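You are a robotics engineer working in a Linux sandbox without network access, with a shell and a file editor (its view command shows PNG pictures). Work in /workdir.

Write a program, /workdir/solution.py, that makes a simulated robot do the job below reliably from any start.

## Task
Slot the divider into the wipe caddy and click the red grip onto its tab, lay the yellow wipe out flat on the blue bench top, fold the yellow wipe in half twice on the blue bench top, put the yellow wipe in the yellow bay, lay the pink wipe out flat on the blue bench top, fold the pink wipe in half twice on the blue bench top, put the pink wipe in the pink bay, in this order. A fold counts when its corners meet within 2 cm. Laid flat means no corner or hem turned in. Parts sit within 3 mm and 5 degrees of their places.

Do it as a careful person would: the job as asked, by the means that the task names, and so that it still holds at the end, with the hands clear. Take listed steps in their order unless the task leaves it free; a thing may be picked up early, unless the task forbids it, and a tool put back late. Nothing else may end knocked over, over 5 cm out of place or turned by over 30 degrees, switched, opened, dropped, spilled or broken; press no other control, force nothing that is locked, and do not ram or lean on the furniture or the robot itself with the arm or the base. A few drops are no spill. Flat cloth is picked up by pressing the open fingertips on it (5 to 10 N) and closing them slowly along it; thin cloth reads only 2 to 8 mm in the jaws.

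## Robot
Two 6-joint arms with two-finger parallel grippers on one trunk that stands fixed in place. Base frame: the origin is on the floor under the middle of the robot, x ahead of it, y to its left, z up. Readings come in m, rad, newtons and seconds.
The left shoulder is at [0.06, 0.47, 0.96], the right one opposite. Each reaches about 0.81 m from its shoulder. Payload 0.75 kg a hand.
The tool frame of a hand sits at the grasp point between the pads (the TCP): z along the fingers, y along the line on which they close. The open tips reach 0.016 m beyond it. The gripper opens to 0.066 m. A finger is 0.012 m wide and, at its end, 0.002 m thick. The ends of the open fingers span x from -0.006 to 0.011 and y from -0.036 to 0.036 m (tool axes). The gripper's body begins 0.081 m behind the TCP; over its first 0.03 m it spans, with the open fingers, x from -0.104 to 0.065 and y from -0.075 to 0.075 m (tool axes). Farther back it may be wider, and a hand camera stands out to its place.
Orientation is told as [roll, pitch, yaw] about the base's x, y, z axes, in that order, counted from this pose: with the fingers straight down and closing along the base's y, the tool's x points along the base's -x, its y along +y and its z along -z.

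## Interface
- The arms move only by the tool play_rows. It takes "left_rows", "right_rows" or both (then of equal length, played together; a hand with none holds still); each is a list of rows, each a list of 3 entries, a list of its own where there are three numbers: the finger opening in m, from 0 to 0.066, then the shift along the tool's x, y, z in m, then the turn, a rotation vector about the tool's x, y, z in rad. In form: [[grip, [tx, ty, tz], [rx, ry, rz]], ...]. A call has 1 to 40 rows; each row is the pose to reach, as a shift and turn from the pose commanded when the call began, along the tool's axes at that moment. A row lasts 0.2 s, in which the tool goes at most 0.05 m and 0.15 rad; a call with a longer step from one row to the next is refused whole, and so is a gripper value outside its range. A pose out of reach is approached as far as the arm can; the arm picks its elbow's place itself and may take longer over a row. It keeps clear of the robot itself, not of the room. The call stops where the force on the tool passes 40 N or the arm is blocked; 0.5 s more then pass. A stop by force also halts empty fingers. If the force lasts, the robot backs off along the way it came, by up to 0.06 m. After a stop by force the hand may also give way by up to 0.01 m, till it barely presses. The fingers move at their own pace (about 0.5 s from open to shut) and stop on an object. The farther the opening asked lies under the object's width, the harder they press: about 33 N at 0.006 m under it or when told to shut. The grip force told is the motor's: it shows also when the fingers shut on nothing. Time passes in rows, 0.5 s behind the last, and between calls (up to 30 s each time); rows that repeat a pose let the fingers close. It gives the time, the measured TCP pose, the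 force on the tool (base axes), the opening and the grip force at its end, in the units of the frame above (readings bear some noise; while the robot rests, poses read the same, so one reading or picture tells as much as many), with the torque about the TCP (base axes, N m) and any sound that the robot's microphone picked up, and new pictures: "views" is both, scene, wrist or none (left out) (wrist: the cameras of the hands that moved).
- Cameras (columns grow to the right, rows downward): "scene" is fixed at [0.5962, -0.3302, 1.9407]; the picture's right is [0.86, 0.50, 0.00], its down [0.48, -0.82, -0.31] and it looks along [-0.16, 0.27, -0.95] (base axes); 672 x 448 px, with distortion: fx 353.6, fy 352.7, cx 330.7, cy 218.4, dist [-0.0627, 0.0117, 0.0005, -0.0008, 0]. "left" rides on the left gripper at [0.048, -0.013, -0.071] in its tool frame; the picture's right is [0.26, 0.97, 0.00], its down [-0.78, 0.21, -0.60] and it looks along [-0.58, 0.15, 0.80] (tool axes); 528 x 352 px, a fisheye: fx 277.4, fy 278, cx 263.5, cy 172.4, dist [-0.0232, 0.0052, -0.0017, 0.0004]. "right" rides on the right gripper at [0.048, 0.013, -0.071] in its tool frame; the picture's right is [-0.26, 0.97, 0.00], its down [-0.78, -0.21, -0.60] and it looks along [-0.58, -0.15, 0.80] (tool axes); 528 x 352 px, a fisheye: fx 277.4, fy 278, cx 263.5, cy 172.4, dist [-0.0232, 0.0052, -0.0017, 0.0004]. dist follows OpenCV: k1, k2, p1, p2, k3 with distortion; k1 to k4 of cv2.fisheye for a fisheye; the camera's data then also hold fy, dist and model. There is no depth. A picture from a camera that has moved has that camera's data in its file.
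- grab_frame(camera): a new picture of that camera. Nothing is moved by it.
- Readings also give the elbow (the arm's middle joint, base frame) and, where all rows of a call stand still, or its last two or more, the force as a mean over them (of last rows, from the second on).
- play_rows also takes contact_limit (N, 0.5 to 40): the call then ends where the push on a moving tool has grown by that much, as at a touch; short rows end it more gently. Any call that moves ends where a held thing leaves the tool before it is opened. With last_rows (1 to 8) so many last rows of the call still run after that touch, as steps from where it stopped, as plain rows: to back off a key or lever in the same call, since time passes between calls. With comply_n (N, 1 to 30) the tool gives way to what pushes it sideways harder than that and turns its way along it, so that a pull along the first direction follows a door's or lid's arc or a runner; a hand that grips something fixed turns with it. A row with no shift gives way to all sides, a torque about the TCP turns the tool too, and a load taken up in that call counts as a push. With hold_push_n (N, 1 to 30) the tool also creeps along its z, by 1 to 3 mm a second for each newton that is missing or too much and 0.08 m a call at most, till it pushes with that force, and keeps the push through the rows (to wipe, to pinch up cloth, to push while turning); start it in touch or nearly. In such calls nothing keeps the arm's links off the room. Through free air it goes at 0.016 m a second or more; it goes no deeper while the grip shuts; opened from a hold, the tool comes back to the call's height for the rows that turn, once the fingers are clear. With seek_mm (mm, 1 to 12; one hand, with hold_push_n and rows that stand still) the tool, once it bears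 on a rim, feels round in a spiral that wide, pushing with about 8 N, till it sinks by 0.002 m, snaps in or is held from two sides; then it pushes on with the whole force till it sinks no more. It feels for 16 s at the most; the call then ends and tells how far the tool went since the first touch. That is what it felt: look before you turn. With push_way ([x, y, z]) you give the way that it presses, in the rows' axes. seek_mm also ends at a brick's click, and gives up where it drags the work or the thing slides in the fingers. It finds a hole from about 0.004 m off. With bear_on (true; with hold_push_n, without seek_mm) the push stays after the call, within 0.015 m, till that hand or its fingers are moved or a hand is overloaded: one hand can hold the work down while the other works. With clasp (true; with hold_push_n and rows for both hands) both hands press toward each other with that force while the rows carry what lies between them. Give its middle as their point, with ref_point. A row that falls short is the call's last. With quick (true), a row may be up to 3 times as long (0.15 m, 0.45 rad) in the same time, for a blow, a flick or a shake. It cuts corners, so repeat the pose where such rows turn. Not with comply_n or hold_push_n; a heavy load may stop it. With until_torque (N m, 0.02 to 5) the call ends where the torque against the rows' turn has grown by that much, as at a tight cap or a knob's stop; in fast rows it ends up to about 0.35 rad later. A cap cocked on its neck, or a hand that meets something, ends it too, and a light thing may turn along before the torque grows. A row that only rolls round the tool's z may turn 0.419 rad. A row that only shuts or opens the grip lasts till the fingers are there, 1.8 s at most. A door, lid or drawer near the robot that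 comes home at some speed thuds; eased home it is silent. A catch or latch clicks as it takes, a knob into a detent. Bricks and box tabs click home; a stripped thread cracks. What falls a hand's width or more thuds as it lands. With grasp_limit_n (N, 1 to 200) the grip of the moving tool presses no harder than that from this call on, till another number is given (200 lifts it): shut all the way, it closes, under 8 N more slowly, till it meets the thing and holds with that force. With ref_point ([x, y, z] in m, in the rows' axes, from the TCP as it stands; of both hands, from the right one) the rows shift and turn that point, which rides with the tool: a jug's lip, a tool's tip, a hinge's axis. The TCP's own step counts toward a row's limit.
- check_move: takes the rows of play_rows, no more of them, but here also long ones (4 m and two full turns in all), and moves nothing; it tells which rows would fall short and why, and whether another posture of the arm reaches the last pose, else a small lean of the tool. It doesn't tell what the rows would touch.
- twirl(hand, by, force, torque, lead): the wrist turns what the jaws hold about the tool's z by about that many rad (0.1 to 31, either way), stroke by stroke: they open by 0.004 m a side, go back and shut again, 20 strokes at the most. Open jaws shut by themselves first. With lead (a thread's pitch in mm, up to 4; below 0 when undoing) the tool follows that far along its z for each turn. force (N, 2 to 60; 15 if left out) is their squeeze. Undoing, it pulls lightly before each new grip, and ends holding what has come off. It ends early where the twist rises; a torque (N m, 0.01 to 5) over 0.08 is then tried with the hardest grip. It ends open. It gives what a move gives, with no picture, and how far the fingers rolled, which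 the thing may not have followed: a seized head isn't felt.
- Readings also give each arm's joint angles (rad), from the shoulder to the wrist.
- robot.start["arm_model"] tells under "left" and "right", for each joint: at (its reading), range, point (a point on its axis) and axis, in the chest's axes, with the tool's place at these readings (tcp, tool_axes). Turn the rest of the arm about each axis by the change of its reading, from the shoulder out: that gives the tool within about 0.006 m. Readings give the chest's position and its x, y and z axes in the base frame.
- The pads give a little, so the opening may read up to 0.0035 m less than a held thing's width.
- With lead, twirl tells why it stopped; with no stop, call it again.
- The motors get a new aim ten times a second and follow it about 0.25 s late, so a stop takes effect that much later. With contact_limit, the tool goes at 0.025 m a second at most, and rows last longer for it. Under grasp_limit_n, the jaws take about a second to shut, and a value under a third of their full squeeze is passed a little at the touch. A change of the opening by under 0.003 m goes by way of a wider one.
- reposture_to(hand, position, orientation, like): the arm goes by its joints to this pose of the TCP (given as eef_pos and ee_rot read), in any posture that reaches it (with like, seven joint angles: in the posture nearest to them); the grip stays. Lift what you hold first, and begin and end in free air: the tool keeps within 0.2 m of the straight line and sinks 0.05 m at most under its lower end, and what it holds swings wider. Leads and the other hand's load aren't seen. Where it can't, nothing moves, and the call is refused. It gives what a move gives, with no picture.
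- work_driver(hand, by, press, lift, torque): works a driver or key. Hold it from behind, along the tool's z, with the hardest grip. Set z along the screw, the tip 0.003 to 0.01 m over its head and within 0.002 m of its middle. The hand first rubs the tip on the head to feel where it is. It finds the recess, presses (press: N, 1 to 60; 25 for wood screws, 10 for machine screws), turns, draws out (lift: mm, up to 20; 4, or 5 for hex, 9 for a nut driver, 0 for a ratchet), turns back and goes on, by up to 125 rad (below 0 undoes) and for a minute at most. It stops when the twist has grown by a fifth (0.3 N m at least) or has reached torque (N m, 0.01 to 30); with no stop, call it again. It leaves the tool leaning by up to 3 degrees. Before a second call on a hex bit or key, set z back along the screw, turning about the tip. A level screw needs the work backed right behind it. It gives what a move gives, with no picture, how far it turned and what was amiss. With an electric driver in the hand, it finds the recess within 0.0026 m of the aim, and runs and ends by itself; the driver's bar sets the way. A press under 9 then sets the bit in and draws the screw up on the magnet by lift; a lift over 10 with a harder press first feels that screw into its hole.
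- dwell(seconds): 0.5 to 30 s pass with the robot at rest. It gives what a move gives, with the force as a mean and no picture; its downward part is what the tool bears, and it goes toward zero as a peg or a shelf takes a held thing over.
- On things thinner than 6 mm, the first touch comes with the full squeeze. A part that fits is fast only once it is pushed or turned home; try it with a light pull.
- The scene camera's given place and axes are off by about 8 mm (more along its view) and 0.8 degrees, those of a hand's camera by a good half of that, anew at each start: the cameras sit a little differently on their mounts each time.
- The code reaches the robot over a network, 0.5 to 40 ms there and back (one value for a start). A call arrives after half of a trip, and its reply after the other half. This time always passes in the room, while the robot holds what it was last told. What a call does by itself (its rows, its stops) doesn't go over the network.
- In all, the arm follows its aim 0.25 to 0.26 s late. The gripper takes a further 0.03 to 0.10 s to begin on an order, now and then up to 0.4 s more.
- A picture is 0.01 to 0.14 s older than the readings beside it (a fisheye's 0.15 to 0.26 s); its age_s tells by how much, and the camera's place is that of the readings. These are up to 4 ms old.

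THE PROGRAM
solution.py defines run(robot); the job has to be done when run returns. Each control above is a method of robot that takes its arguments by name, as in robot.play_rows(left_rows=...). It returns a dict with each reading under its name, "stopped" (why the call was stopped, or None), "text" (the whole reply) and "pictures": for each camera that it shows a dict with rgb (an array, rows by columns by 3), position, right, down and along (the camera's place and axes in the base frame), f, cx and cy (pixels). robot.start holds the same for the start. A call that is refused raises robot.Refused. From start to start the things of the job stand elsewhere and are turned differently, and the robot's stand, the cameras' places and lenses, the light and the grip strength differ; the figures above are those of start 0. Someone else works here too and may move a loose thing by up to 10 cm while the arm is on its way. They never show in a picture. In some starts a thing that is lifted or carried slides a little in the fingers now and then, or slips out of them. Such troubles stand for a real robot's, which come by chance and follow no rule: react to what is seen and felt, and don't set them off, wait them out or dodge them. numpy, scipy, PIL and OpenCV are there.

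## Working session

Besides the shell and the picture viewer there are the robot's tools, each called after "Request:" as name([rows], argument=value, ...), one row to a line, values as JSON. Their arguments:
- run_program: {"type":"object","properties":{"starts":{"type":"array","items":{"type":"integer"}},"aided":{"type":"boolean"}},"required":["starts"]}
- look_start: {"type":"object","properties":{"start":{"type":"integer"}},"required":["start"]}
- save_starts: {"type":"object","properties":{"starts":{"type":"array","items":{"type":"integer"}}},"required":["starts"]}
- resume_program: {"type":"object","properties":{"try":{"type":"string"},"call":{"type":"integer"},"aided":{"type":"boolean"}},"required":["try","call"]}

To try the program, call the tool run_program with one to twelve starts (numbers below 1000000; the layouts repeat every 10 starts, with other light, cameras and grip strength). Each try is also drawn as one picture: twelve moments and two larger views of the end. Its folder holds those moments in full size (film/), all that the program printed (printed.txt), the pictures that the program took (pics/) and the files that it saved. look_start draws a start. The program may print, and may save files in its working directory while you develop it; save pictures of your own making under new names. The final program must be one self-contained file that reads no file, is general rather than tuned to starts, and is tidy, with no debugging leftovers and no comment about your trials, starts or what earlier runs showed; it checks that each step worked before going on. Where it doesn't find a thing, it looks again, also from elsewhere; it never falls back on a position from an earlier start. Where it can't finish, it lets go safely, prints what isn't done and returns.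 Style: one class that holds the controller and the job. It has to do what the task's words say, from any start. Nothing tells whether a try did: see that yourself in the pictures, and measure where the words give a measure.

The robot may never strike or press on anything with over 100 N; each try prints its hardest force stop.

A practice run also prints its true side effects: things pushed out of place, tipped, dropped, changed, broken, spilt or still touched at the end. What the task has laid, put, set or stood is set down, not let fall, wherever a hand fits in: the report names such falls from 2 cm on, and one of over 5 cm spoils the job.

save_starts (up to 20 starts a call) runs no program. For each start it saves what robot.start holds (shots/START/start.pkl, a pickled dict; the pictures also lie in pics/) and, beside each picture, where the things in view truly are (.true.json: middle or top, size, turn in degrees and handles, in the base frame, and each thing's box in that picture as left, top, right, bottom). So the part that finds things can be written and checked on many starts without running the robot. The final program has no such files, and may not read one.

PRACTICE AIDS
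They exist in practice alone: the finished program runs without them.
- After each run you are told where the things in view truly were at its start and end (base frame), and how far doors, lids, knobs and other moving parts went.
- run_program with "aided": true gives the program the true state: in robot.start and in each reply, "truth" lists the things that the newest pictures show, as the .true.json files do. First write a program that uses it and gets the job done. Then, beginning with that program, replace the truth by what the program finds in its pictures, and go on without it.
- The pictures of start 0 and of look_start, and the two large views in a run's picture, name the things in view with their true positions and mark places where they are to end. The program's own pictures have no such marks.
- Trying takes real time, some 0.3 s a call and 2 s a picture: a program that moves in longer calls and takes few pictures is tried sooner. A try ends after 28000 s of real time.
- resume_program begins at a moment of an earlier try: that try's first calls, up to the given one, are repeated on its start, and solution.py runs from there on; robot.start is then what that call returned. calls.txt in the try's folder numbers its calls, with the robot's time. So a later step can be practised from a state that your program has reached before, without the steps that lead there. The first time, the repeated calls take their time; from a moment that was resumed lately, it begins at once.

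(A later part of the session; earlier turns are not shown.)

```bash
cd /workdir && wc -l dev/{const,geo,vis,shape,pvis,core,parts,trays,cloth,spread,fold,job}.py && cat build.sh b.sh && cat dev/const.py dev/job.py
```

```text
    87 dev/const.py
   109 dev/geo.py
   310 dev/vis.py
    86 dev/shape.py
    73 dev/pvis.py
   403 dev/core.py
   147 dev/parts.py
   111 dev/trays.py
   167 dev/cloth.py
   274 dev/spread.py
   189 dev/fold.py
    64 dev/job.py
  2020 total
#!/bin/bash
cd /workdir/dev; cat const.py geo.py vis.py shape.py pvis.py "$@" > ../solution.py; python3 -c "import ast;ast.parse(open('/workdir/solution.py').read())"
#!/bin/bash
cd /workdir; ./build.sh core.py parts.py trays.py cloth.py spread.py fold.py job.py "$@" harness.py dbg.py
"""Fits a divider and its grip into a wipe caddy, then spreads, folds and stows two wipes.

The arms first calibrate themselves on the bench and the caddy. From then on all poses are
true poses in the base frame, in metres and radians.
"""
from contextlib import suppress
from itertools import product
from types import SimpleNamespace

import cv2
import numpy as np
from scipy import ndimage
from scipy.optimize import least_squares
from scipy.spatial import KDTree
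from scipy.spatial.transform import Rotation

HANDS = ("left", "right")
SIDE = {"left": 1, "right": -1}
OTHER = {"left": "right", "right": "left"}
TRIES = 4
ROUNDS = 40
UP = np.array([0.0, 0.0, 1.0])
DOWN = np.diag([-1.0, 1.0, -1.0])

# The arms. Joints: base, shoulder, elbow, forearm roll, wrist, tool roll.
REACH_MARGIN = 0.02
SAG = np.array([0.0, 0.015, 0.010, 0.0, 0.001, 0.0])
STICTION = np.array([0.003, 0.009, 0.008, 0.0015, 0.002, 0.004])
STIFFNESS = np.array([250.0, 250.0, 250.0, 80.0, 80.0, 50.0])
OPEN = 0.066
TIP = 0.016
FINGER_MIDDLE = 0.0027
PAD_MIDDLE = np.array([0.0015, 0.0, -0.007])
# Straight edges of a finger (tool axes, y from its pad): one end, the other end, the way out.
FINGER_EDGES = np.array([[[-0.0021, 0.0, TIP], [-0.0146, 0.0034, -0.019], [-1, -1, 0]],
                         [[0.0075, 0.0, TIP], [-0.0021, 0.0, TIP], [0, -1, 1]],
                         [[0.0075, 0.0022, TIP], [0.0116, 0.0108, -0.004], [1, 1, 0]]])
# Balls that cover a gripper (tool axes): x, y, z and radius.
HAND_BALLS = np.array([[0.002, -0.01, 0.0, 0.011], [0.002, 0.01, 0.0, 0.011], [0, -0.015, -0.024, 0.018],
                       [0, 0.015, -0.024, 0.018], [0, -0.03, -0.055, 0.025], [0, 0.03, -0.055, 0.025],
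                       [0, -0.05, -0.09, 0.032], [0, 0.05, -0.09, 0.032], [-0.08, 0, -0.105, 0.034],
                       [0.042, 0, -0.085, 0.034], [0, 0, -0.145, 0.045], [0, 0, -0.2, 0.045]])
PLATFORM_X, PLATFORM_Z = 0.16, 0.83
NEAREST = 0.28

# The things. The caddy's own x runs from the yellow bay to the pink one.
BENCH_Z = 0.74
BENCH_SIZE = (0.59, 1.29)
CADDY_SIZE = (0.40, 0.20)
CADDY_FLOOR = BENCH_Z + 0.004
CADDY_RIM = BENCH_Z + 0.04
LABEL_SIZE = (0.05, 0.13)
LABEL_X = {"yellow": -0.07, "pink": 0.13}
BAY_SIZE = (0.196, 0.196)
BAY_X = {"yellow": -0.10, "pink": 0.10}
REST_SIZE = (0.12, 0.044)
REST_SEAT = BENCH_Z + 0.006
GRIP_SIZE = (0.05, 0.018, 0.022)
DIVIDER_HEIGHT, TAB_HEIGHT = 0.048, 0.018
# The boxes of the two parts: middle and size, from the middle of the part's lower side.
DIVIDER = np.array([[[0, 0, DIVIDER_HEIGHT / 2], [0.192, 0.004, DIVIDER_HEIGHT]],
                    [[0, 0, DIVIDER_HEIGHT + TAB_HEIGHT / 2], [0.036, 0.004, TAB_HEIGHT]]])
GRIP = np.array([[[0, 0, GRIP_SIZE[2] / 2], GRIP_SIZE]])
GRIP_SEAT = CADDY_FLOOR + 0.052
GRIP_TOP = GRIP_SEAT + GRIP_SIZE[2]
TRAY_SIZE = (0.24, 0.19)
TRAY_RIM = BENCH_Z + 0.025
OVERHANG = 0.008
WIPE = 0.29
WIPE_THICKNESS = 0.0022
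PINCH_PUSH = 7.0
# Pinches across a border, in the order in which they are tried:
# how far the fingertips stand inside and outside it, and the step between them.
HEM = ((0.025, 0.008, 0.002), (0.03, 0.007, 0.0005), (0.03, 0.007, 0.004))
SPINE = ((0.025, 0.012, 0.006), (0.03, 0.008, 0.0045), (0.035, 0.008, 0.002))
SQUEEZE_PUSH, SLIDE_PUSH, STROKE_PUSH, PIN_PUSH, PAT_PUSH = 5.0, 4.0, 1.5, 8.0, 6.0
# The fingertips' ways. Down onto a corner: how far inside it, and how high.
PAT = ((0.03, 0.045), (0.022, 0.028), (0.013, 0.004))
# In the first fold, in two legs: how far short of the far edge, and how high.
FIRST_FOLD = (((0.135, 0.10), (0.085, 0.068)), ((0.044, 0.04), (0.012, 0.02)))
# Across a bay, corner to corner: how far short of their end, and how high.
INTO_BAY = ((0.215, 0.28), (0.215, 0.21), (0.10, 0.10), (0.03, 0.04), (0.0, 0.016))

# The level map onto which pictures are drawn: its corner, its cells and their size.
MAP_CORNER = np.array([0.05, -0.80])
MAP_SHAPE = (450, 850)
CELL = 0.002

    # ------------------------------------------------------------ the job

    def put_away(self, colour):
        """Lays a wipe out, folds it twice and stows it, looking at it after each step.

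        A step is repeated while the wipe keeps the shape that it had. Where it comes out wrong, it is laid out anew."""
        steps = [(self.lay_out, self.lies_flat), (self.fold_over, self.lies_halved),
                 (self.fold_again, self.lies_quartered), (self.stow, self.lies_in_bay)]
        self.colour = colour
        done = repeats = self.layings = self.misses = self.smoothings = 0
        quad = self.wipe_shape()
        for _ in range(ROUNDS):
            step, has_worked = steps[done]
            log('STEP', self.colour, step.__name__)  # dev
            if SPY.t > getattr(self, 'cap', 1e9): raise RuntimeError('cap')  # dev
            try:
                step(quad)
            except (RuntimeError, self.robot.Refused) as trouble:
                log('TROUBLE', trouble)  # dev
                self.put_down()
            quad = self.wipe_shape()
            if has_worked(quad):
                done, repeats = done + 1, 0
            elif done and repeats < TRIES and steps[done - 1][1](quad, 0.005):
                repeats += 1
            elif done:
                done = repeats = self.layings = self.misses = self.smoothings = 0
            if done == len(steps):
                return
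        raise RuntimeError("the %s wipe does not lie folded in its bay" % colour)

    def prepare(self):
        for hand in HANDS:
            self.anchor(hand)
        if not any(self.calibrate() for _ in range(TRIES)):
            raise RuntimeError("the caddy does not stand still")

    def back_off(self):
        """Sets down what the hands hold and takes them away."""
        with suppress(RuntimeError, self.robot.Refused):
            if self.site is not None:
                self.put_down()
            elif self.holds("right"):
                self.return_part(GRIP if self.grips_part(GRIP) else DIVIDER)
            self.park()

    def work(self):
        """Does the steps in their order. Where one fails, it lets go, tidies up and prints what is not done."""
        steps = {"calibrating the arms": self.prepare, "slotting in the divider": self.slot_divider,
                 "clicking on the red grip": self.click_grip, "making room on the bench": self.make_room,
                 "folding and stowing the yellow wipe": lambda: self.put_away("yellow"),
                 "folding and stowing the pink wipe": lambda: self.put_away("pink")}
        for plan in (steps, {"putting the trays back": self.put_trays_back}):
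            for k, step in enumerate(plan.values()):
                try:
                    step()
                    checkpoint(self, 'done ' + list(plan)[k])  # dev
                except (RuntimeError, self.robot.Refused) as trouble:
                    print("Not done: %s (%s)." % (", ".join(list(plan)[k:]), trouble))
                    log('NOT DONE', list(plan)[k], trouble)  # dev
                    self.back_off()
                    break
        self.park()
```

```bash
cd /workdir && cat dev/spread.py
```

```text
    # ------------------------------------------------------------ spreading a wipe

    def grab(self, inset, away=None):
        """Pinches the wipe where it reaches farthest from a point, or from its middle. Gives the hand that has it."""
        mask = self.wipe_mask(self.survey(), BENCH_Z + 0.008)
        if mask is None:
            raise RuntimeError("the %s wipe was not found" % self.colour)
        points = map_points(np.argwhere(mask), BENCH_Z + 0.002)
        room = cv2.distanceTransform(np.uint8(mask), cv2.DIST_L2, 5)[mask] * CELL
        away = points.mean(0) if away is None else at(away, points[0, 2])
        points = points[np.argsort(-np.linalg.norm(points - away, axis=1) - 4 * np.minimum(room, inset))]
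        rims = [outline(outline_of(pose, size), 0.005)[0] for pose, size, _ in self.boxes()[1:]]
        rims = KDTree(np.vstack(rims + [placed(self.caddy, np.outer(np.linspace(-0.1, 0.1, 41), [0, 1, 0]))])[:, :2])
        for hand in HANDS:
            spots = points[(points[:, 1] > self.wall) | (hand == "right")]
            while len(spots):
                for skew in (0.0, 0.4, -0.4, 0.8, -0.8):
                    bearing = self.bearing(hand, spots[0])
                    yaw = bearing + wrap(heading(spots[0] - away) + skew - bearing, np.pi)
                    fingers = spots[0] + np.outer([-0.028, 0, 0.028], way(yaw + np.pi / 2))
                    pose = rims.query(fingers[:, :2])[0].min() > 0.019 and self.stance(hand, spots[0], yaw, True)
                    if pose:
                        log('grab', hand, (1000 * spots[0]).round(), skew, np.arccos(-pose[1][2, 2]).round(2), nearest(self, spots[0]))  # dev
                        self.hover({hand: pose}, 0.08)
                        self.look(hand)  # dev
                        self.pinch({hand: pose}, 0.05)
                        self.check_hold(hand)
                        return hand
                spots = spots[np.linalg.norm(spots - spots[0], axis=1) > 0.006]
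        raise RuntimeError("the %s wipe is out of reach" % self.colour)

    def catch_poses(self, corners, style=HEM[0]):
        """For each hand the best pose to pinch its corner, with the heading of the finger that moves; or None.

        A corner is given by its point and the heading in which it points."""
        poses, outs = {hand: self.target(hand) for hand in HANDS}, {}
        for hand, (corner, out) in corners.items():
            options = []
            for skew, side in product(np.linspace(-0.9, 0.9, 13), (-1, 1)):
                yaw = out + skew + side * np.pi / 2
                border = corner + 0.014 * (np.sqrt(0.5) / np.cos(np.pi / 4 - abs(skew)) * way(out + skew) - way(out))
                pose = self.pinch_pose(hand, border, out + skew, yaw, style)
                if pose is not None:
                    room = min(self.clearance({**poses, hand: (pose[0] + lift * UP, pose[1])}) for lift in (0, 0.05))
                    cost = abs(wrap(yaw - self.bearing(hand, corner))) + 6 * abs(skew) + 80 * max(0.04 - room, 0)
                    options += [(cost, pose, out + skew)] * int(room > 0.005)
            if not options:
                return None
            _, poses[hand], outs[hand] = min(options, key=lambda option: option[0])
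        return {hand: poses[hand] for hand in corners}, outs

    def sight_tip(self, hand, corner, out):
        """Where a hand's camera sees the tip that is expected at a point and points toward out."""
        view = self.look(hand)
        points = map_points(np.argwhere(to_map(view, getattr(view, self.colour), BENCH_Z + WIPE_THICKNESS)))
        points = points[np.linalg.norm(points - at(corner, BENCH_Z), axis=1) < 0.03]
        ahead = (points - corner) @ way(out)
        if len(points) < 15 or ahead.max() > 0.026:
            raise RuntimeError("the wipe's corner is not where it was")
        seen = points[ahead > ahead.max() - 0.003].mean(0) + 0.002 * way(out)
        log('catch', hand, 'scene->wrist', (1000 * (seen - corner)[:2]).round(0), 'out %.2f' % out, 'truth', nearest(self, seen))  # dev
        return seen, out

    def catch(self, corners):
        """Pinches a corner with each of the hands. Gives the headings of the fingers that moved."""
        def plan(hands, style):
            found = self.catch_poses({hand: self.sight_tip(hand, *corners[hand]) for hand in hands}, style)
            if found is None:
                raise RuntimeError("the wipe's corner is out of reach")
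            return found

        self.hover(self.catch_poses(corners)[0])
        return self.nip(list(corners), plan)[1]

    def catch_tip(self, hand, held):
        """Pinches the tip of the wipe's outline that lies farthest from the held points."""
        def distance(tip):
            return min(np.linalg.norm((tip.point - point)[:2]) for point in held)

        mask = self.wipe_mask(self.look("scene"))
        tips = [] if mask is None else [tip for tip in tips_of(mask) if distance(tip) > 0.1]
        for tip in sorted(tips, key=lambda tip: 0.03 * abs(tip.angle - np.pi / 2) - distance(tip)):
            if self.catch_poses({hand: (tip.point, tip.out)}):
                return self.catch({hand: (tip.point, tip.out)})
        raise RuntimeError("no corner of the wipe shows")

    def hang_length(self):
        """Lifts the wipe with the left hand. Gives how far it hangs down, as the right hand's camera sees it."""
        top = at(self.site + [0.05, 0.14, 0], BENCH_Z + 0.47)
        self.carry({"left": [np.r_[at(self.tip("left"), BENCH_Z + 0.15), self.yaw("left")],
                             np.r_[at((self.tip("left") + top) / 2, top[2] - 0.07), self.yaw("left")],
                             np.r_[top, self.bearing("left", top)]]}, speed=0.2)
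        self.check_hold("left")
        axes = attitude(self.bearing("right", top), 1.1)
        self.swing({"right": (top - 0.26 * UP + axes @ [0.05, 0, -0.24], axes)}, grips={"right": OPEN}, hold=2)
        view = self.look("right")
        self.park(["right"])
        found = blobs(getattr(view, self.colour), 1500)
        if not found:
            raise RuntimeError("the wipe does not hang from the hand")
        seen = rays(view, np.argwhere(found[0])[:, ::-1])
        ahead = unit((top - view.place) * [1, 1, 0])
        lowest = view.place[2] + np.percentile(seen[:, 2] / (seen @ ahead), 0.05) * ((top - view.place) @ ahead)
        log('length %.3f' % (top[2] - lowest), rel(self, 'left', truth(self)))  # dev
        return np.clip(top[2] - lowest, 0.15, 1.42 * WIPE)

    def trail_by_one(self, length, drop):
        """Draws what hangs from the left hand out across the bench, so that its lowest corner trails."""
        route = [np.r_[self.site + [0.09, along - 0.11, length + rise], -np.pi / 2]
                 for along, rise in ((-0.02, 0.04), (0, 0.015), (0.12, -0.03), (0.09 + drop, -drop))]
        self.carry({"left": route[:1]}, lean=0.6, hold=3)
        self.carry({"left": route[1:]}, lean=0.6, speed=0.12)
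        self.check_hold("left")

    def pair_marks(self, middle, span):
        """The fingertips and yaws of the two hands when they stand side by side."""
        return {hand: np.r_[middle + [0, SIDE[hand] * span / 2, 0], self.yaw(hand)] for hand in HANDS}

    def stretch(self, span, outs=None):
        """Lifts the wipe with both hands, turns it across the bench and pulls from a span until it is taut. Gives the span.

        With outs, the headings in which two corners of one edge point, the hands turn so that neither is twisted."""
        tips = {hand: self.tip(hand) for hand in HANDS}
        line, centre = tips["left"] - tips["right"], (tips["left"] + tips["right"]) / 2
        top, spin = self.site + [0.13, 0, 0.32], wrap(np.pi / 2 - heading(line))
        routes = {}
        for hand, side in SIDE.items():
            bearing = self.bearing(hand, top)
            first = wrap(self.yaw(hand) - bearing)
            if outs:
                out = outs[hand] + spin
                last = np.clip(first + spin + wrap(side * np.pi * (0.75 if np.cos(out) < 0 else -0.25) - out), -2.2, 2.2)
            else:
                last = -bearing
            routes[hand] = [np.r_[at(centre + t * (top - centre), centre[2] + np.sqrt(t) * (top - centre)[2])
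                                  + side * span / 2 * way(heading(line) + t * spin), bearing + first + t * (last - first)]
                            for t in np.linspace(0, 1, 7)[1:]]
        self.carry(routes, lean=0.2)
        while True:
            span += 0.012
            self.carry({hand: [mark] for hand, mark in self.pair_marks(top, span).items()}, lean=0.2)
            self.check_hold(*HANDS)
            left, right = (position + TIP * axes[:, 2] for position, axes in map(self.pose, HANDS))
            reached = np.linalg.norm(left - right)
            if reached < span - 0.011 or span > 1.45 * WIPE:
                log('span %.3f reached %.4f' % (span, reached), [self.opening(h) for h in HANDS], 'yaws', [round(self.yaw(h), 2) for h in HANDS], (1000 * (truth(self, 'scene') - top)).round().astype(int).tolist())  # dev
                return reached

    def trail_by_both(self, span, longest, shortest, rest):
        """Lays out what hangs between the hands by drawing it toward the robot; they end at the height rest."""
        start = shortest + 0.05 + 2 * (longest - shortest)
        while any(self.stance(hand, mark[:3], mark[3]) is None
                  for hand, mark in self.pair_marks(self.site + [0.035 + start, 0, longest + 0.03], span).items()):
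            start -= 0.01
            if start < 0.2:
                raise RuntimeError("the hands cannot reach")
        run = [(start + 0.01, longest + 0.03), (start, longest), (min(shortest - 0.01, start - 0.04), shortest - 0.025),
               (0.04, max(rest, 0.045)), (0.008, max(rest, 0.03)), (0.0, rest)]
        marks = [self.pair_marks(self.site + [0.018 + out, 0, height], span) for out, height in run]
        self.carry({hand: [marks[0][hand]] for hand in HANDS}, hold=4)
        log('lay from %.2f' % start, (1000 * (truth(self, 'scene') - (self.tip('left') + self.tip('right')) / 2)).round().astype(int).tolist())  # dev
        self.carry({hand: [mark[hand] for mark in marks[1:]] for hand in HANDS}, speed=0.11, hold=1)
        self.check_hold(*HANDS)

    def find_edge(self, inset):
        """From any heap, gets the two ends of one of the wipe's edges into the hands. Gives their span.

        The lowest point of a hanging wipe is a corner. Held by two opposite corners, it lies down as a triangle."""
        away = None
        for attempt in range(TRIES):
            if self.grab(inset, away) == "right":
                self.release("right")
                continue
            length = self.hang_length()
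            if length > 0.3 - 0.03 * attempt:
                break
            self.trail_by_one(length, length - 0.04)
            away = self.tip("left")
            self.release("left")
        else:
            raise RuntimeError("the wipe does not hang out")
        self.trail_by_one(length, min(length - 0.07, 0.22))
        self.catch_tip("right", [self.tip("left")])
        span = self.stretch(max(length - 0.08, 0.19))
        for _ in range(2):
            self.trail_by_both(span - 0.012, 0.26, 0.19, 0.06)
            held = [self.tip(hand) for hand in HANDS]
            self.set_grip({"left": 0.035}, rows=2)
            self.shift("left", 0.06 * UP)
            self.park(["left"])
            span = self.stretch(0.21, {"right": -np.pi / 2, **self.catch_tip("left", held)})
            if span < 0.3:
                break
        return span

    def sound_edges(self, quad):
        """The hems in a wipe's outline, each as a corner for either hand. Those that hung free when it was laid come first."""
        if self.lies_square(quad):
            return [{hand: (quad.corners[k] - (quad.gaps[k] - 0.003) * way(quad.outs[k]), quad.outs[k])
                     for hand, k in (("right", 1), ("left", 2))}]
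        edges = sorted(edges_of(quad.mask), key=lambda edge: edge.flaw - 0.02 * np.cos(edge.facing)) if quad else []
        log('edges', [(round(wrap(e.facing), 1), round(e.flaw, 3)) for e in edges])  # dev
        return [{hand: (tip.point, tip.out) for hand, tip in zip(("right", "left"), edge.ends[::1 if np.cos(edge.facing) > 0.3 else -1])}
                for edge in edges if min(tip.point[0] for tip in edge.ends) > NEAREST - 0.01]

    def bring_near(self, quad, edge):
        """Slides a spread wipe until the hands can reach an edge of it. Gives whether there was such a place."""
        middle, spare = quad.corners.mean(0), quad.corners[:, 0].min() - outline_of(self.bench, BENCH_SIZE)[:, 0].min()
        shifts = [np.array([x, y, 0]) for x, y in product(-np.arange(0, spare + 0.025, 0.015), np.arange(-0.045, 0.05, 0.015))]
        for shift in sorted(shifts, key=np.linalg.norm)[1:] if np.linalg.norm(middle - self.site - [WIPE / 2, 0, 0]) < 0.08 else ():
            if self.catch_poses({hand: (point + shift, out) for hand, (point, out) in edge.items()}):
                shift = shift + 0.012 * unit(shift)
                log('bring near', shift)  # dev
                self.slide({hand: [self.stance(hand, at(middle + step + [-0.03, 0.1 * SIDE[hand], 0], BENCH_Z + 0.001), 0.0)
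                                   for step in (0, shift)] for hand in HANDS}, 0.0)
                return True
        return False

    def take_edge(self, quad):
        """Takes the two corners of the soundest hem that the hands can reach. Gives their span, or None if there is none."""
        edges = self.sound_edges(quad)
        if edges and not self.catch_poses(edges[0]) and self.bring_near(quad, edges[0]):
            edges = self.sound_edges(self.wipe_shape())
        for corners in filter(self.catch_poses, edges):
            span = np.linalg.norm(corners["left"][0] - corners["right"][0])
            return self.stretch(min(span - 0.04, 0.23), self.catch(corners))
        return None

    def smooth_out(self, quad):
        """Strokes each corner outward while the other hand pins the opposite one, and presses it down."""
        for pair in ({"right": 0, "left": 2}, {"right": 1, "left": 3}):
            strokes = {hand: [self.touch_pose(hand, quad.corners[k], quad.outs[k], inset) for inset in (0.055, 0.009)]
                       for hand, k in pair.items()}
            if not all(map(all, strokes.values())):
                continue
            self.hover({hand: stroke[0] for hand, stroke in strokes.items()}, 0.03, 0.0)
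            self.glide({hand: stroke[:1] for hand, stroke in strokes.items()}, speed=0.07, pushes=dict.fromkeys(HANDS, STROKE_PUSH))
            for hand, other in OTHER.items():
                log('stroke', hand, 'room %.3f' % self.clearance({hand: strokes[hand][1]}), (1000 * (self.pose(hand)[0] - strokes[hand][0][0])).round(1))  # dev
                if self.clearance({hand: strokes[hand][1]}) > -0.003:
                    self.glide({hand: strokes[hand], other: [self.target(other)] * 2}, speed=0.03,
                               pushes={hand: STROKE_PUSH, other: PIN_PUSH}, hold=1)
            self.play({hand: [self.goal[hand]] for hand in HANDS}, pushes=dict.fromkeys(HANDS, PAT_PUSH), hold=1)
            log('stroked', {h: ((1000 * (self.pose(h)[0] - strokes[h][1][0])).round(1).tolist(), (self.look(h), nearest(self, self.tip(h)))[1]) for h in HANDS})  # dev
            self.rise(*HANDS)

    def lies_square(self, quad):
        """Whether the wipe is spread out, but for its very corners."""
        return measures(quad, WIPE, WIPE, 0.018, 0.018, 0.009) and quad.gaps.max() < 0.025

    def lies_at_site(self, quad):
        return np.abs(quad.corners[[0, 3], 0] - self.site[0] - 0.01).max() < 0.035 and abs(quad.corners[:, 1].mean() - self.site[1]) < 0.035

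    def lies_flat(self, quad, slack=0.0):
        """Whether the wipe is a full square, with no corner or hem turned in, where both hands can fold it."""
        return self.smoothings > 0 and measures(quad, WIPE, WIPE, 0.013, 0.013, 0.007) and self.lies_at_site(quad) \
            and quad.gaps.max() < min(0.008 + 0.001 * self.layings, 0.012) + slack / 2

    def lay_out(self, quad):
        """Smooths a wipe that is spread out. Any other is hung from the two ends of one edge and laid out anew."""
        square = self.lies_square(quad)
        if square and self.lies_at_site(quad) and self.smoothings < 1:
            self.smoothings += 1
            log('SMOOTH')  # dev
            self.smooth_out(quad)
            return
        self.layings, self.misses, self.smoothings = self.layings + 1, 0 if square else self.misses + 1, 0
        span = self.take_edge(quad) if self.misses < 3 else None
        log('RELAY' if span else 'SCRATCH')  # dev
        if span is None:
            self.misses, span = 0, self.find_edge(0.015 + 0.005 * ((self.layings - 1) % 3))
        self.trail_by_both(span - 0.005, 0.29, 0.275, 0.005)
        self.let_go({hand: SIDE[hand] * 0.75 * np.pi for hand in HANDS}, 0.02, 0.018)
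```

```bash
cd /workdir && cat dev/cloth.py dev/fold.py
```

```text
    # ------------------------------------------------------------ holding a wipe

    def wipe_mask(self, view, z=BENCH_Z + WIPE_THICKNESS):
        """Where the wipe covers the level map, or None."""
        label = placed(self.caddy, rectangle([LABEL_X[self.colour], 0, 0], *np.add(LABEL_SIZE, 0.03)))
        mask = to_map(view, getattr(view, self.colour), z) & map_polygon(outline_of(self.bench, np.add(BENCH_SIZE, 0.1)))
        found = [blob for blob in blobs(shrunk(grown(mask, 1), 1), 800) if np.sum(blob & ~map_polygon(label)) > 400]
        return ndimage.binary_fill_holes(found[0]) if found else None

    def wipe_shape(self):
        """The four-sided figure that the wipe makes on the bench, seen with both arms away; or None."""
        self.park()
        mask = self.wipe_mask(self.look("scene"))
        quad = None if mask is None else quad_of(mask)
        report(self, quad)  # dev
        return quad

    def holds(self, *hands):
        return all(self.grip[hand] == 0 and self.opening(hand) > 0.001 for hand in hands)

    def sight_corner(self, hand, corner, ahead, aside):
        """Where a hand's camera sees the corner that is expected at a point.

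        The wipe ends there toward the two directions ahead and aside."""
        view, corner = self.look(hand), at(corner, BENCH_Z + WIPE_THICKNESS)
        cloth, side = getattr(view, self.colour), np.cross(ahead, aside)[2]
        beyond = border_from(view, cloth, corner, ahead, side * np.arange(-0.045, -0.014, 0.003))
        if beyond is None:
            raise RuntimeError("the wipe's corner is not where it was")
        beside = border_from(view, cloth, corner + beyond * ahead, aside, -side * np.arange(-0.026, -0.007, 0.002))
        seen = corner + beyond * ahead + (beside or 0.0) * aside
        log('corner', hand, round(1000 * beyond), beside and round(1000 * beside), 'truth', nearest(self, seen))  # dev
        return seen

    def pinch_pose(self, hand, point, out, yaw, style, lean=0.0):
        """The pose with one fingertip on the wipe, inset from a point of its border, and one on the bench; or None."""
        inset, gap, step = style
        middle = at(point, BENCH_Z + step / 2 - 0.0006) + (gap - inset) / 2 * way(out)
        pose = self.stance(hand, middle, yaw, True, lean, turn(step / (inset + gap) * way(out + np.pi / 2)))
        return pose and (pose[0] - pose[1] @ PAD_MIDDLE * [1, 1, 0], pose[1])

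    def hover(self, poses, height=0.045, grip=OPEN, steady=True):
        """Brings the hands over their poses; if steady, they are ready to look."""
        if any(pose is None for pose in poses.values()):
            raise RuntimeError("the wipe is out of reach")
        self.swing({hand: (position + height * UP, axes) for hand, (position, axes) in poses.items()},
                   grips=dict.fromkeys(poses, grip), floor=GRIP_TOP + 0.04)
        for hand in poses if steady else ():
            self.anchor(hand)

    def pinch(self, poses, width, outs=None, push=PINCH_PUSH):
        """Presses the open fingertips on the wipe, closes them slowly and lifts a little.

        With outs, only the finger that stands toward that heading moves."""
        if any(pose is None for pose in poses.values()):
            raise RuntimeError("the wipe is out of reach")
        self.glide({hand: [(position + 0.03 * UP, axes), (position, axes)] for hand, (position, axes) in poses.items()},
                   grips=dict.fromkeys(poses, width), pushes=dict.fromkeys(poses, 2.0), speed=0.06, hold=1)
        high = {hand: self.pose(hand)[0][2] - poses[hand][0][2] for hand in poses}
        log('down', {h: ((1000 * (self.pose(h)[0] - poses[h][0])).round(1).tolist(), np.arccos(-poses[h][1][2, 2]).round(2)) for h in poses})  # dev
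        if max(high.values()) > 0.016:
            raise RuntimeError("the fingers have met something")
        pushes = {hand: push - high[hand] / np.sum(self.levers(hand, self.goal[hand]) ** 2 / STIFFNESS) for hand in poses}
        self.play({hand: [self.goal[hand]] for hand in poses}, pushes=pushes, hold=1)
        steps = np.linspace(0, 1, round(width / 0.006) + 1)[1:]
        slides = {hand: width / 2 * way(outs[hand]) if outs else 0.0 for hand in poses}
        while len(steps):
            stopped = self.play({hand: [self.joints(hand, position - t * slides[hand], axes) for t in steps]
                                 for hand, (position, axes) in poses.items()},
                                grips=dict.fromkeys(poses, width * (1 - steps)), pushes=pushes, hold=1)
            steps = steps[1:][width * (1 - steps[1:]) < max(map(self.opening, poses))] if stopped else []
        self.glide({hand: [(position - 1.2 * slides[hand] + 0.015 * UP, axes)] for hand, (position, axes) in poses.items()},
                   speed=0.06, hold=1)
        log('pinched', [self.opening(h) for h in poses])  # dev

    def nip(self, hands, plan, styles=HEM):
        """Pinches a border with each hand; one that misses looks again and tries the next style.

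        plan gives the poses of some hands for a style and the headings of the fingers that move; so does this."""
        poses, outs, empty = {}, {}, hands
        for style in styles:
            for known, planned in zip((poses, outs), plan(empty, style)):
                known.update(planned)
            self.pinch({hand: poses[hand] for hand in empty}, style[0] + style[1], outs)
            empty = [hand for hand in hands if not self.holds(hand)]
            if not empty:
                return poses, outs
            self.glide({hand: [(poses[hand][0] + 0.04 * UP, poses[hand][1])] for hand in empty},
                       grips=dict.fromkeys(empty, OPEN), speed=0.06, hold=3)
        raise RuntimeError("the wipe is not in the fingers")

    def squeeze_pose(self, corner, out, depth):
        """The right hand's pose with a fingertip on the bench on either side of a corner that points toward out; or None."""
        pose = self.stance("right", at(corner, BENCH_Z) - depth * way(out), out + np.pi, True)
        return pose and (pose[0] - FINGER_MIDDLE * pose[1][:, 0], pose[1])

    def squeeze(self, corner, out, depth, width):
        """Takes all layers of a corner from their sides, with the right hand that hovers over it."""
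        seen = self.sight_corner("right", corner, way(out - np.pi / 4), way(out + np.pi / 4))
        self.pinch({"right": self.squeeze_pose(seen, out, depth)}, width, push=SQUEEZE_PUSH)
        log('held', rel(self, 'right', truth(self, 'right')))  # dev
        self.check_hold("right")

    def touch_pose(self, hand, corner, out, inset, z=0.001):
        """The pose with the lowest edge of the shut fingers inside a corner, so high over the bench; or None."""
        point = at(corner, BENCH_Z + z) - inset * way(out)
        pose = self.stance(hand, point, self.bearing(hand, point))
        return pose and (pose[0] - np.interp(-pose[1][2, 0], [0, 0.15], [FINGER_MIDDLE, 0.0075]) * pose[1][:, 0], pose[1])

    def pat(self, corners, raised=0.0, push=PAT_PUSH):
        """Presses corners flat that may stand up, coming down on them from inside. Leaves any that is out of reach."""
        routes = {hand: [self.touch_pose(hand, *corner, inset, z + raised) for inset, z in PAT] for hand, corner in corners.items()}
        routes = {hand: route for hand, route in routes.items() if all(route)}
        if routes:
            self.hover({hand: route[0] for hand, route in routes.items()}, 0.01, 0.0, False)
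            self.glide({hand: route[:-1] for hand, route in routes.items()}, speed=0.06)
            self.glide({hand: route[-1:] for hand, route in routes.items()}, speed=0.05, pushes=dict.fromkeys(routes, push), hold=1)
            log('patted', {h: (1000 * (self.pose(h)[0] - routes[h][-1][0])).round(1).tolist() for h in routes})  # dev
            self.rise(*routes)

    def check_hold(self, *hands):
        if not self.holds(*hands):
            raise RuntimeError("the wipe is not in the fingers")

    def leaning(self, hand, tip, axes):
        """The pose with the fingertips at a point, leaning from these axes no more than the arm's reach needs."""
        for lean in np.arange(0, 1.0, 0.02):
            leant = turn(lean * way(self.bearing(hand, tip) - np.pi / 2)) @ axes
            if self.reaches(hand, tip - TIP * leant[:, 2], leant, 0.01):
                return tip - TIP * leant[:, 2], leant
        raise RuntimeError("the %s hand cannot reach" % hand)

    def lead(self, routes, axes, speed=0.1, **options):
        """Takes the wipe through equally long lists of points for the fingertips, each tool with its axes."""
        if self.glide({hand: [self.leaning(hand, tip, axes[hand]) for tip in route] for hand, route in routes.items()},
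                      speed=speed, **options):
            raise RuntimeError("the move was stopped")
        self.check_hold(*routes)

    def let_go(self, outs, width=0.04, stroke=0.024):
        """Opens the fingers away from what they hold and lifts them so that it tips over toward these headings."""
        tips, axes = {hand: self.tip(hand) for hand in outs}, {hand: self.target(hand)[1] for hand in outs}
        steps = np.linspace(0, 1, 4)[1:]
        self.play({hand: [self.joints(hand, *self.leaning(hand, tips[hand] + t * width / 2 * way(outs[hand]), axes[hand]))
                          for t in steps] for hand in outs}, grips=dict.fromkeys(outs, 0.003 + width * steps), hold=1)
        self.glide({hand: [self.leaning(hand, tips[hand] + (width / 2 + ahead) * way(outs[hand]) + up * UP, axes[hand])
                           for ahead, up in ((0.004, 0.008), (stroke, 0.012), (stroke, 0.09))] for hand in outs}, speed=0.06)

    def rise(self, *hands, by=0.0):
        self.glide({hand: [self.leaning(hand, self.tip(hand) + by + 0.07 * UP, self.target(hand)[1])] for hand in hands}, speed=0.1)

    def put_down(self):
        """Lowers the wipe onto the free part of the bench, if a hand still has it, and takes both hands away."""
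        for hand in sorted(HANDS, key=self.holds):
            self.release(hand)

    def release(self, hand):
        tip = self.tip(hand)
        if self.holds(hand) and not self.holds(OTHER[hand]) and tip[2] > BENCH_Z + 0.045:
            far, near = (self.site + [x, 0.05 * SIDE[hand], 0] for x in (0.23, 0.03))
            with suppress(RuntimeError):
                self.carry({hand: [np.r_[at(point, z), self.bearing(hand, far)] for point, z in (
                    (tip, max(tip[2], BENCH_Z + 0.3)), (far, BENCH_Z + 0.34), (near, BENCH_Z + 0.03))]})
        self.set_grip({hand: max(0.03, self.grip[hand])}, rows=2)
        self.move(hand, *self.leaning(hand, at(self.tip(hand), max(self.tip(hand)[2] + 0.03, GRIP_TOP + 0.04)), self.target(hand)[1]))
        self.park([hand])

    # ------------------------------------------------------------ folding and stowing a wipe

    def fold_over(self, quad):
        """Lays the near edge of the flat wipe on the far one, a hand beside each corner."""
        near, aside = {"right": 0, "left": 3}, 0.03
        across = unit(quad.corners[3] - quad.corners[0])
        back = heading(across) + np.pi / 2

        def beside(hand, corner, style):
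            return self.pinch_pose(hand, corner - SIDE[hand] * aside * across, back, back - SIDE[hand] * np.pi / 2, style, 0.1)

        def plan(hands, style):
            corners = {hand: self.sight_corner(hand, quad.corners[near[hand]], way(back), SIDE[hand] * across) for hand in hands}
            return {hand: beside(hand, corners[hand], style) for hand in hands}, dict.fromkeys(hands, back)

        self.hover({hand: beside(hand, quad.corners[near[hand]], HEM[0]) for hand in HANDS})
        axes = {hand: pose[1] for hand, pose in self.nip(HANDS, plan)[0].items()}
        retreat = min(self.tip(hand)[0] for hand in HANDS) - NEAREST
        tops = {hand: at(self.tip(hand), BENCH_Z + 0.13) + retreat * way(back) for hand in HANDS}
        self.lead({hand: [tops[hand]] for hand in HANDS}, axes, hold=2)
        goals = {hand: tops[hand] - 0.205 * way(back) + SIDE[hand] * aside * across for hand in HANDS}
        for marks in FIRST_FOLD:
            goals = {hand: self.sight_corner(hand, goals[hand], -way(back), SIDE[hand] * across) for hand in HANDS}
            along = unit(goals["left"] - goals["right"])
            ahead = np.cross(along, UP)
            self.lead({hand: [at(goals[hand], BENCH_Z + z) - SIDE[hand] * (aside - 0.0015) * along - short * ahead
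                              for short, z in marks] for hand in HANDS},
                      {hand: rot_z(heading(along) - heading(across)) @ axes[hand] for hand in HANDS}, speed=0.08, hold=2)
        log('laid', [rel(self, h, truth(self, h))  for h in HANDS], [(1000 * (self.pose(h)[0] - self.target(h)[0])).round() for h in HANDS])  # dev
        self.let_go(dict.fromkeys(HANDS, heading(ahead)))
        tell(self, 'let go')  # dev
        self.pat({hand: (goals[hand], heading(ahead + SIDE[hand] * along)) for hand in HANDS})

    def slide(self, routes, width):
        """Sets the fingertips down on the folded wipe and slides it over the bench, through lists of poses."""
        if not all(map(all, routes.values())):
            raise RuntimeError("the wipe is out of reach")
        self.hover({hand: route[0] for hand, route in routes.items()}, grip=width)
        for part, push in ((slice(1), 2.0), (slice(1), SLIDE_PUSH), (slice(1, None), SLIDE_PUSH)):
            if self.glide({hand: route[part] for hand, route in routes.items()}, speed=0.07, pushes=dict.fromkeys(routes, push), hold=1):
                raise RuntimeError("the move was stopped")
        log('slid', {h: (1000 * (self.pose(h)[0] - routes[h][-1][0])).round(1) for h in routes})  # dev
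        self.rise(*routes)

    def lies_halved(self, strip, slack=0.0):
        """Whether the outline is so near to half a wipe that its corners must meet."""
        return any(measures(strip, *size, 0.011 + slack, bend=0.009 + slack) for size in ((WIPE / 2, WIPE), (WIPE, WIPE / 2)))

    def turn_strip(self, strip):
        """Turns the wipe that is folded once so that it runs away from the robot, its hems toward the caddy.

        Gives whether that was needed."""
        centre, side = at(strip.corners.mean(0), BENCH_Z + 0.002), np.argmax(strip.sides)
        length = wrap(heading(strip.corners[side] - strip.corners[side - 3]) - np.pi / 4, np.pi) + np.pi / 4
        goal = np.array([self.site[0] + 0.01 + WIPE / 2, np.clip(0, self.wall + 0.14, self.wall + 0.18), centre[2]])
        if abs(length) < 0.25 and np.linalg.norm(centre - goal) < 0.035:
            return False
        routes = {hand: [] for hand in HANDS}
        for t, hand in product(np.linspace(0, 1, 9), HANDS):
            angle = (1 - t) * length
            middle = between([centre, [goal[0], self.wall + 0.18, goal[2]], goal], np.interp(t, [0, 0.4, 0.6, 1], [0, 1, 1, 2]))
            routes[hand].append(self.stance(hand, middle + SIDE[hand] * 0.1 * way(angle), angle - SIDE[hand] * np.pi / 2, least=0.2))
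        self.slide(routes, 0.0)
        return True

    def lower_length(self, hand, far, ahead):
        """The length of the layer that lies under a hanging flap, as a hand's camera sees it; or None."""
        view, offsets = self.look(hand), np.arange(-0.07, 0.07, 0.002)
        ends = [border_from(view, getattr(view, self.colour), at(start, BENCH_Z + z), along, offsets, 0.028)
                for start, z, along in ((far, 0.003, ahead), (far - 0.155 * ahead, 0.008, -ahead))]
        return None if None in ends else 0.155 + sum(ends)

    def fold_again(self, strip):
        """Lays the near end of the strip on the far one.

        The left hand pinches it beside the first fold. The right one squeezes the two loose corners from
        their sides, which alone catches the lower one too. They stay curled back until they are let go."""
        if self.turn_strip(strip):
            return
        across = unit(strip.corners[3] - strip.corners[0])
        ahead = np.cross(across, UP)
        back, out = heading(-ahead), heading(-ahead - across)

        def beside(corner, style):
            return self.pinch_pose("left", corner - 0.02 * across, back, back - np.pi / 2, style, 0.45)

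        def plan(_, style):
            return {"left": beside(self.sight_corner("left", strip.corners[3], way(back), across), style)}, {"left": back}

        def hold_at(shorts, z, share):
            self.lead({hand: [ends[hand] - shorts[hand] * ahead + z * UP] for hand in HANDS},
                      {"left": left[1], "right": attitude(out + np.pi - share * np.pi / 2)}, speed=0.08, hold=2)
            log('at', shorts, self.opening('right'), rel(self, 'right', truth(self, 'right')))  # dev

        self.hover({"right": self.squeeze_pose(strip.corners[0], out, 0.014), "left": beside(strip.corners[3], SPINE[0])}, 0.035)
        self.squeeze(strip.corners[0], out, 0.014, 0.046)
        left = self.nip(["left"], plan, SPINE)[0]["left"]
        ends = {hand: at(self.tip(hand), BENCH_Z) + ((self.tip("right") - self.tip(hand)) @ ahead + 0.215) * ahead for hand in HANDS}
        hold_at(dict.fromkeys(HANDS, 0.215), 0.125, 0.4)
        expected = ends["left"] + 0.014 * across
        shift = at(self.sight_corner("left", expected, ahead, across) - expected, 0)
        ends, ahead = {hand: end + shift for hand, end in ends.items()}, unit(0.215 * ahead + shift)
        hold_at({"right": 0.145, "left": 0.132}, 0.10, 0.7)
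        shorts, far = {"right": 0.098, "left": 0.078}, (ends["left"] + ends["right"]) / 2
        # The flap rolls off the lower layer until that is half as long as the strip.
        for attempt in range(TRIES + 1):
            hold_at(shorts, 0.068, 0.95)
            lengths = {hand: self.lower_length(hand, far, ahead) for hand in HANDS}
            steps = {hand: 0.018 * (attempt == 0) if length is None else np.clip(2 * (length - 0.147), 0, min(0.02, shorts[hand] - 0.04))
                     for hand, length in lengths.items()}
            log('lower', lengths, steps)  # dev
            if max(steps.values()) < 0.005:
                break
            shorts = {hand: shorts[hand] - steps[hand] for hand in HANDS}
        hold_at({hand: short - 0.022 for hand, short in shorts.items()}, 0.022, 1.0)
        self.set_grip(dict.fromkeys(HANDS, 0.03), rows=3, hold=2)
        self.rise(*HANDS, by=0.02 * ahead)
        self.facing = heading(ahead) - np.pi / 4
        tell(self, 'folded')  # dev
        self.pat_pack()

    def pat_pack(self, raised=0.0, push=PAT_PUSH):
        """Presses down the open corner of the wipe that is folded twice."""
        pack = self.wipe_shape()
        if measures(pack, WIPE / 2, WIPE / 2):
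            self.pat({"right": corner_toward(pack, self.facing)}, raised, push)

    def lies_quartered(self, pack, slack=0.0):
        """Whether the pack's outline is so small that its layers must lie on one another."""
        return measures(pack, WIPE / 2, WIPE / 2, np.array([0.0085, 0.012, 0.012, 0.012]) + slack, bend=0.009 + slack)

    def turn_pack(self, pack):
        """Slides and turns the pack, with open fingers on it, so that its open corner points at the right hand.

        Gives whether that was needed."""
        centre, out = at(pack.corners.mean(0), BENCH_Z + 0.006), corner_toward(pack, self.facing)[1]
        goal, spin = [self.site[0] + 0.10, self.wall + 0.135, centre[2]], wrap(-1.9 - out)
        if abs(spin) < 0.4 and np.linalg.norm(centre - goal) < 0.03:
            return False
        options, shares = [], np.linspace(0, 1, 9)
        for hand, lead in product(HANDS, (0.0, 0.3, -0.3)):
            yaws = self.bearing(hand, goal) + (shares - 0.5) * spin + lead
            route = [self.stance(hand, spot, yaw, True) for spot, yaw in zip(between([centre, goal], shares), yaws)]
            if all(pose is not None and self.clearance({hand: pose}) > 0.01 for pose in route):
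                options.append((max(axes[2, 2] for _, axes in route), hand, route))
        if not options:
            raise RuntimeError("the wipe is out of reach")
        _, hand, route = min(options, key=lambda option: option[0])
        self.slide({hand: route}, OPEN)
        self.facing = out + spin
        return True

    def bay_route(self):
        """The heading of the bay's diagonal that the right hand follows best, toward the divider, and the way along it."""
        middle, options = placed(self.caddy, [BAY_X[self.colour], 0, BENCH_Z]), []
        for side in (-1, 1):
            out = self.caddy[2] + heading([-np.sign(BAY_X[self.colour]), side])
            route = [middle + (0.085 - short) * way(out) + z * UP for short, z in INTO_BAY]
            with suppress(RuntimeError):
                leans = [self.leaning("right", tip, attitude(out + np.pi))[1][2, 2] for tip in route]
                options.append((max(leans) + 0.25 * side, out, route))
        if not options:
            raise RuntimeError("the bay is out of reach")
        return min(options, key=lambda option: option[0])[1:]

    def stow(self, pack):
        """Lifts the pack by its open corner, which keeps the layers together, and lays it across its bay."""
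        if self.turn_pack(pack):
            return
        corner, out = corner_toward(pack, self.facing)
        final, route = self.bay_route()
        self.hover({"right": self.squeeze_pose(corner, out, 0.016)}, 0.035)
        self.squeeze(corner, out, 0.016, OPEN)
        tip, axes = self.tip("right"), {"right": attitude(final + np.pi)}
        self.lead({"right": [at(tip - back * way(out), BENCH_Z + z) for back, z in ((0, 0.045), (0.08, 0.16), (0.12, 0.27))]},
                  {"right": attitude(out + np.pi)})
        self.lead({"right": route[:1]}, axes, speed=0.12, hold=4)
        log('hang', rel(self, 'right', truth(self, 'right')))  # dev
        self.lead({"right": route[1:]}, axes, speed=0.08, hold=1)
        log('down', rel(self, 'right', truth(self, 'right')))  # dev
        self.set_grip({"right": 0.022}, rows=3, hold=2)
        self.rise("right", by=0.008 * way(final))
        self.facing = final
        self.pat_pack(CADDY_FLOOR - BENCH_Z + 0.003, 4.0)

    def lies_in_bay(self, pack):
        bay = np.r_[placed(self.caddy, [BAY_X[self.colour], 0, 0])[:2], self.caddy[2]]
        return measures(pack, WIPE / 2, WIPE / 2, 0.016) and outside(bay, BAY_SIZE, pack.corners).max() < 0.003
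```

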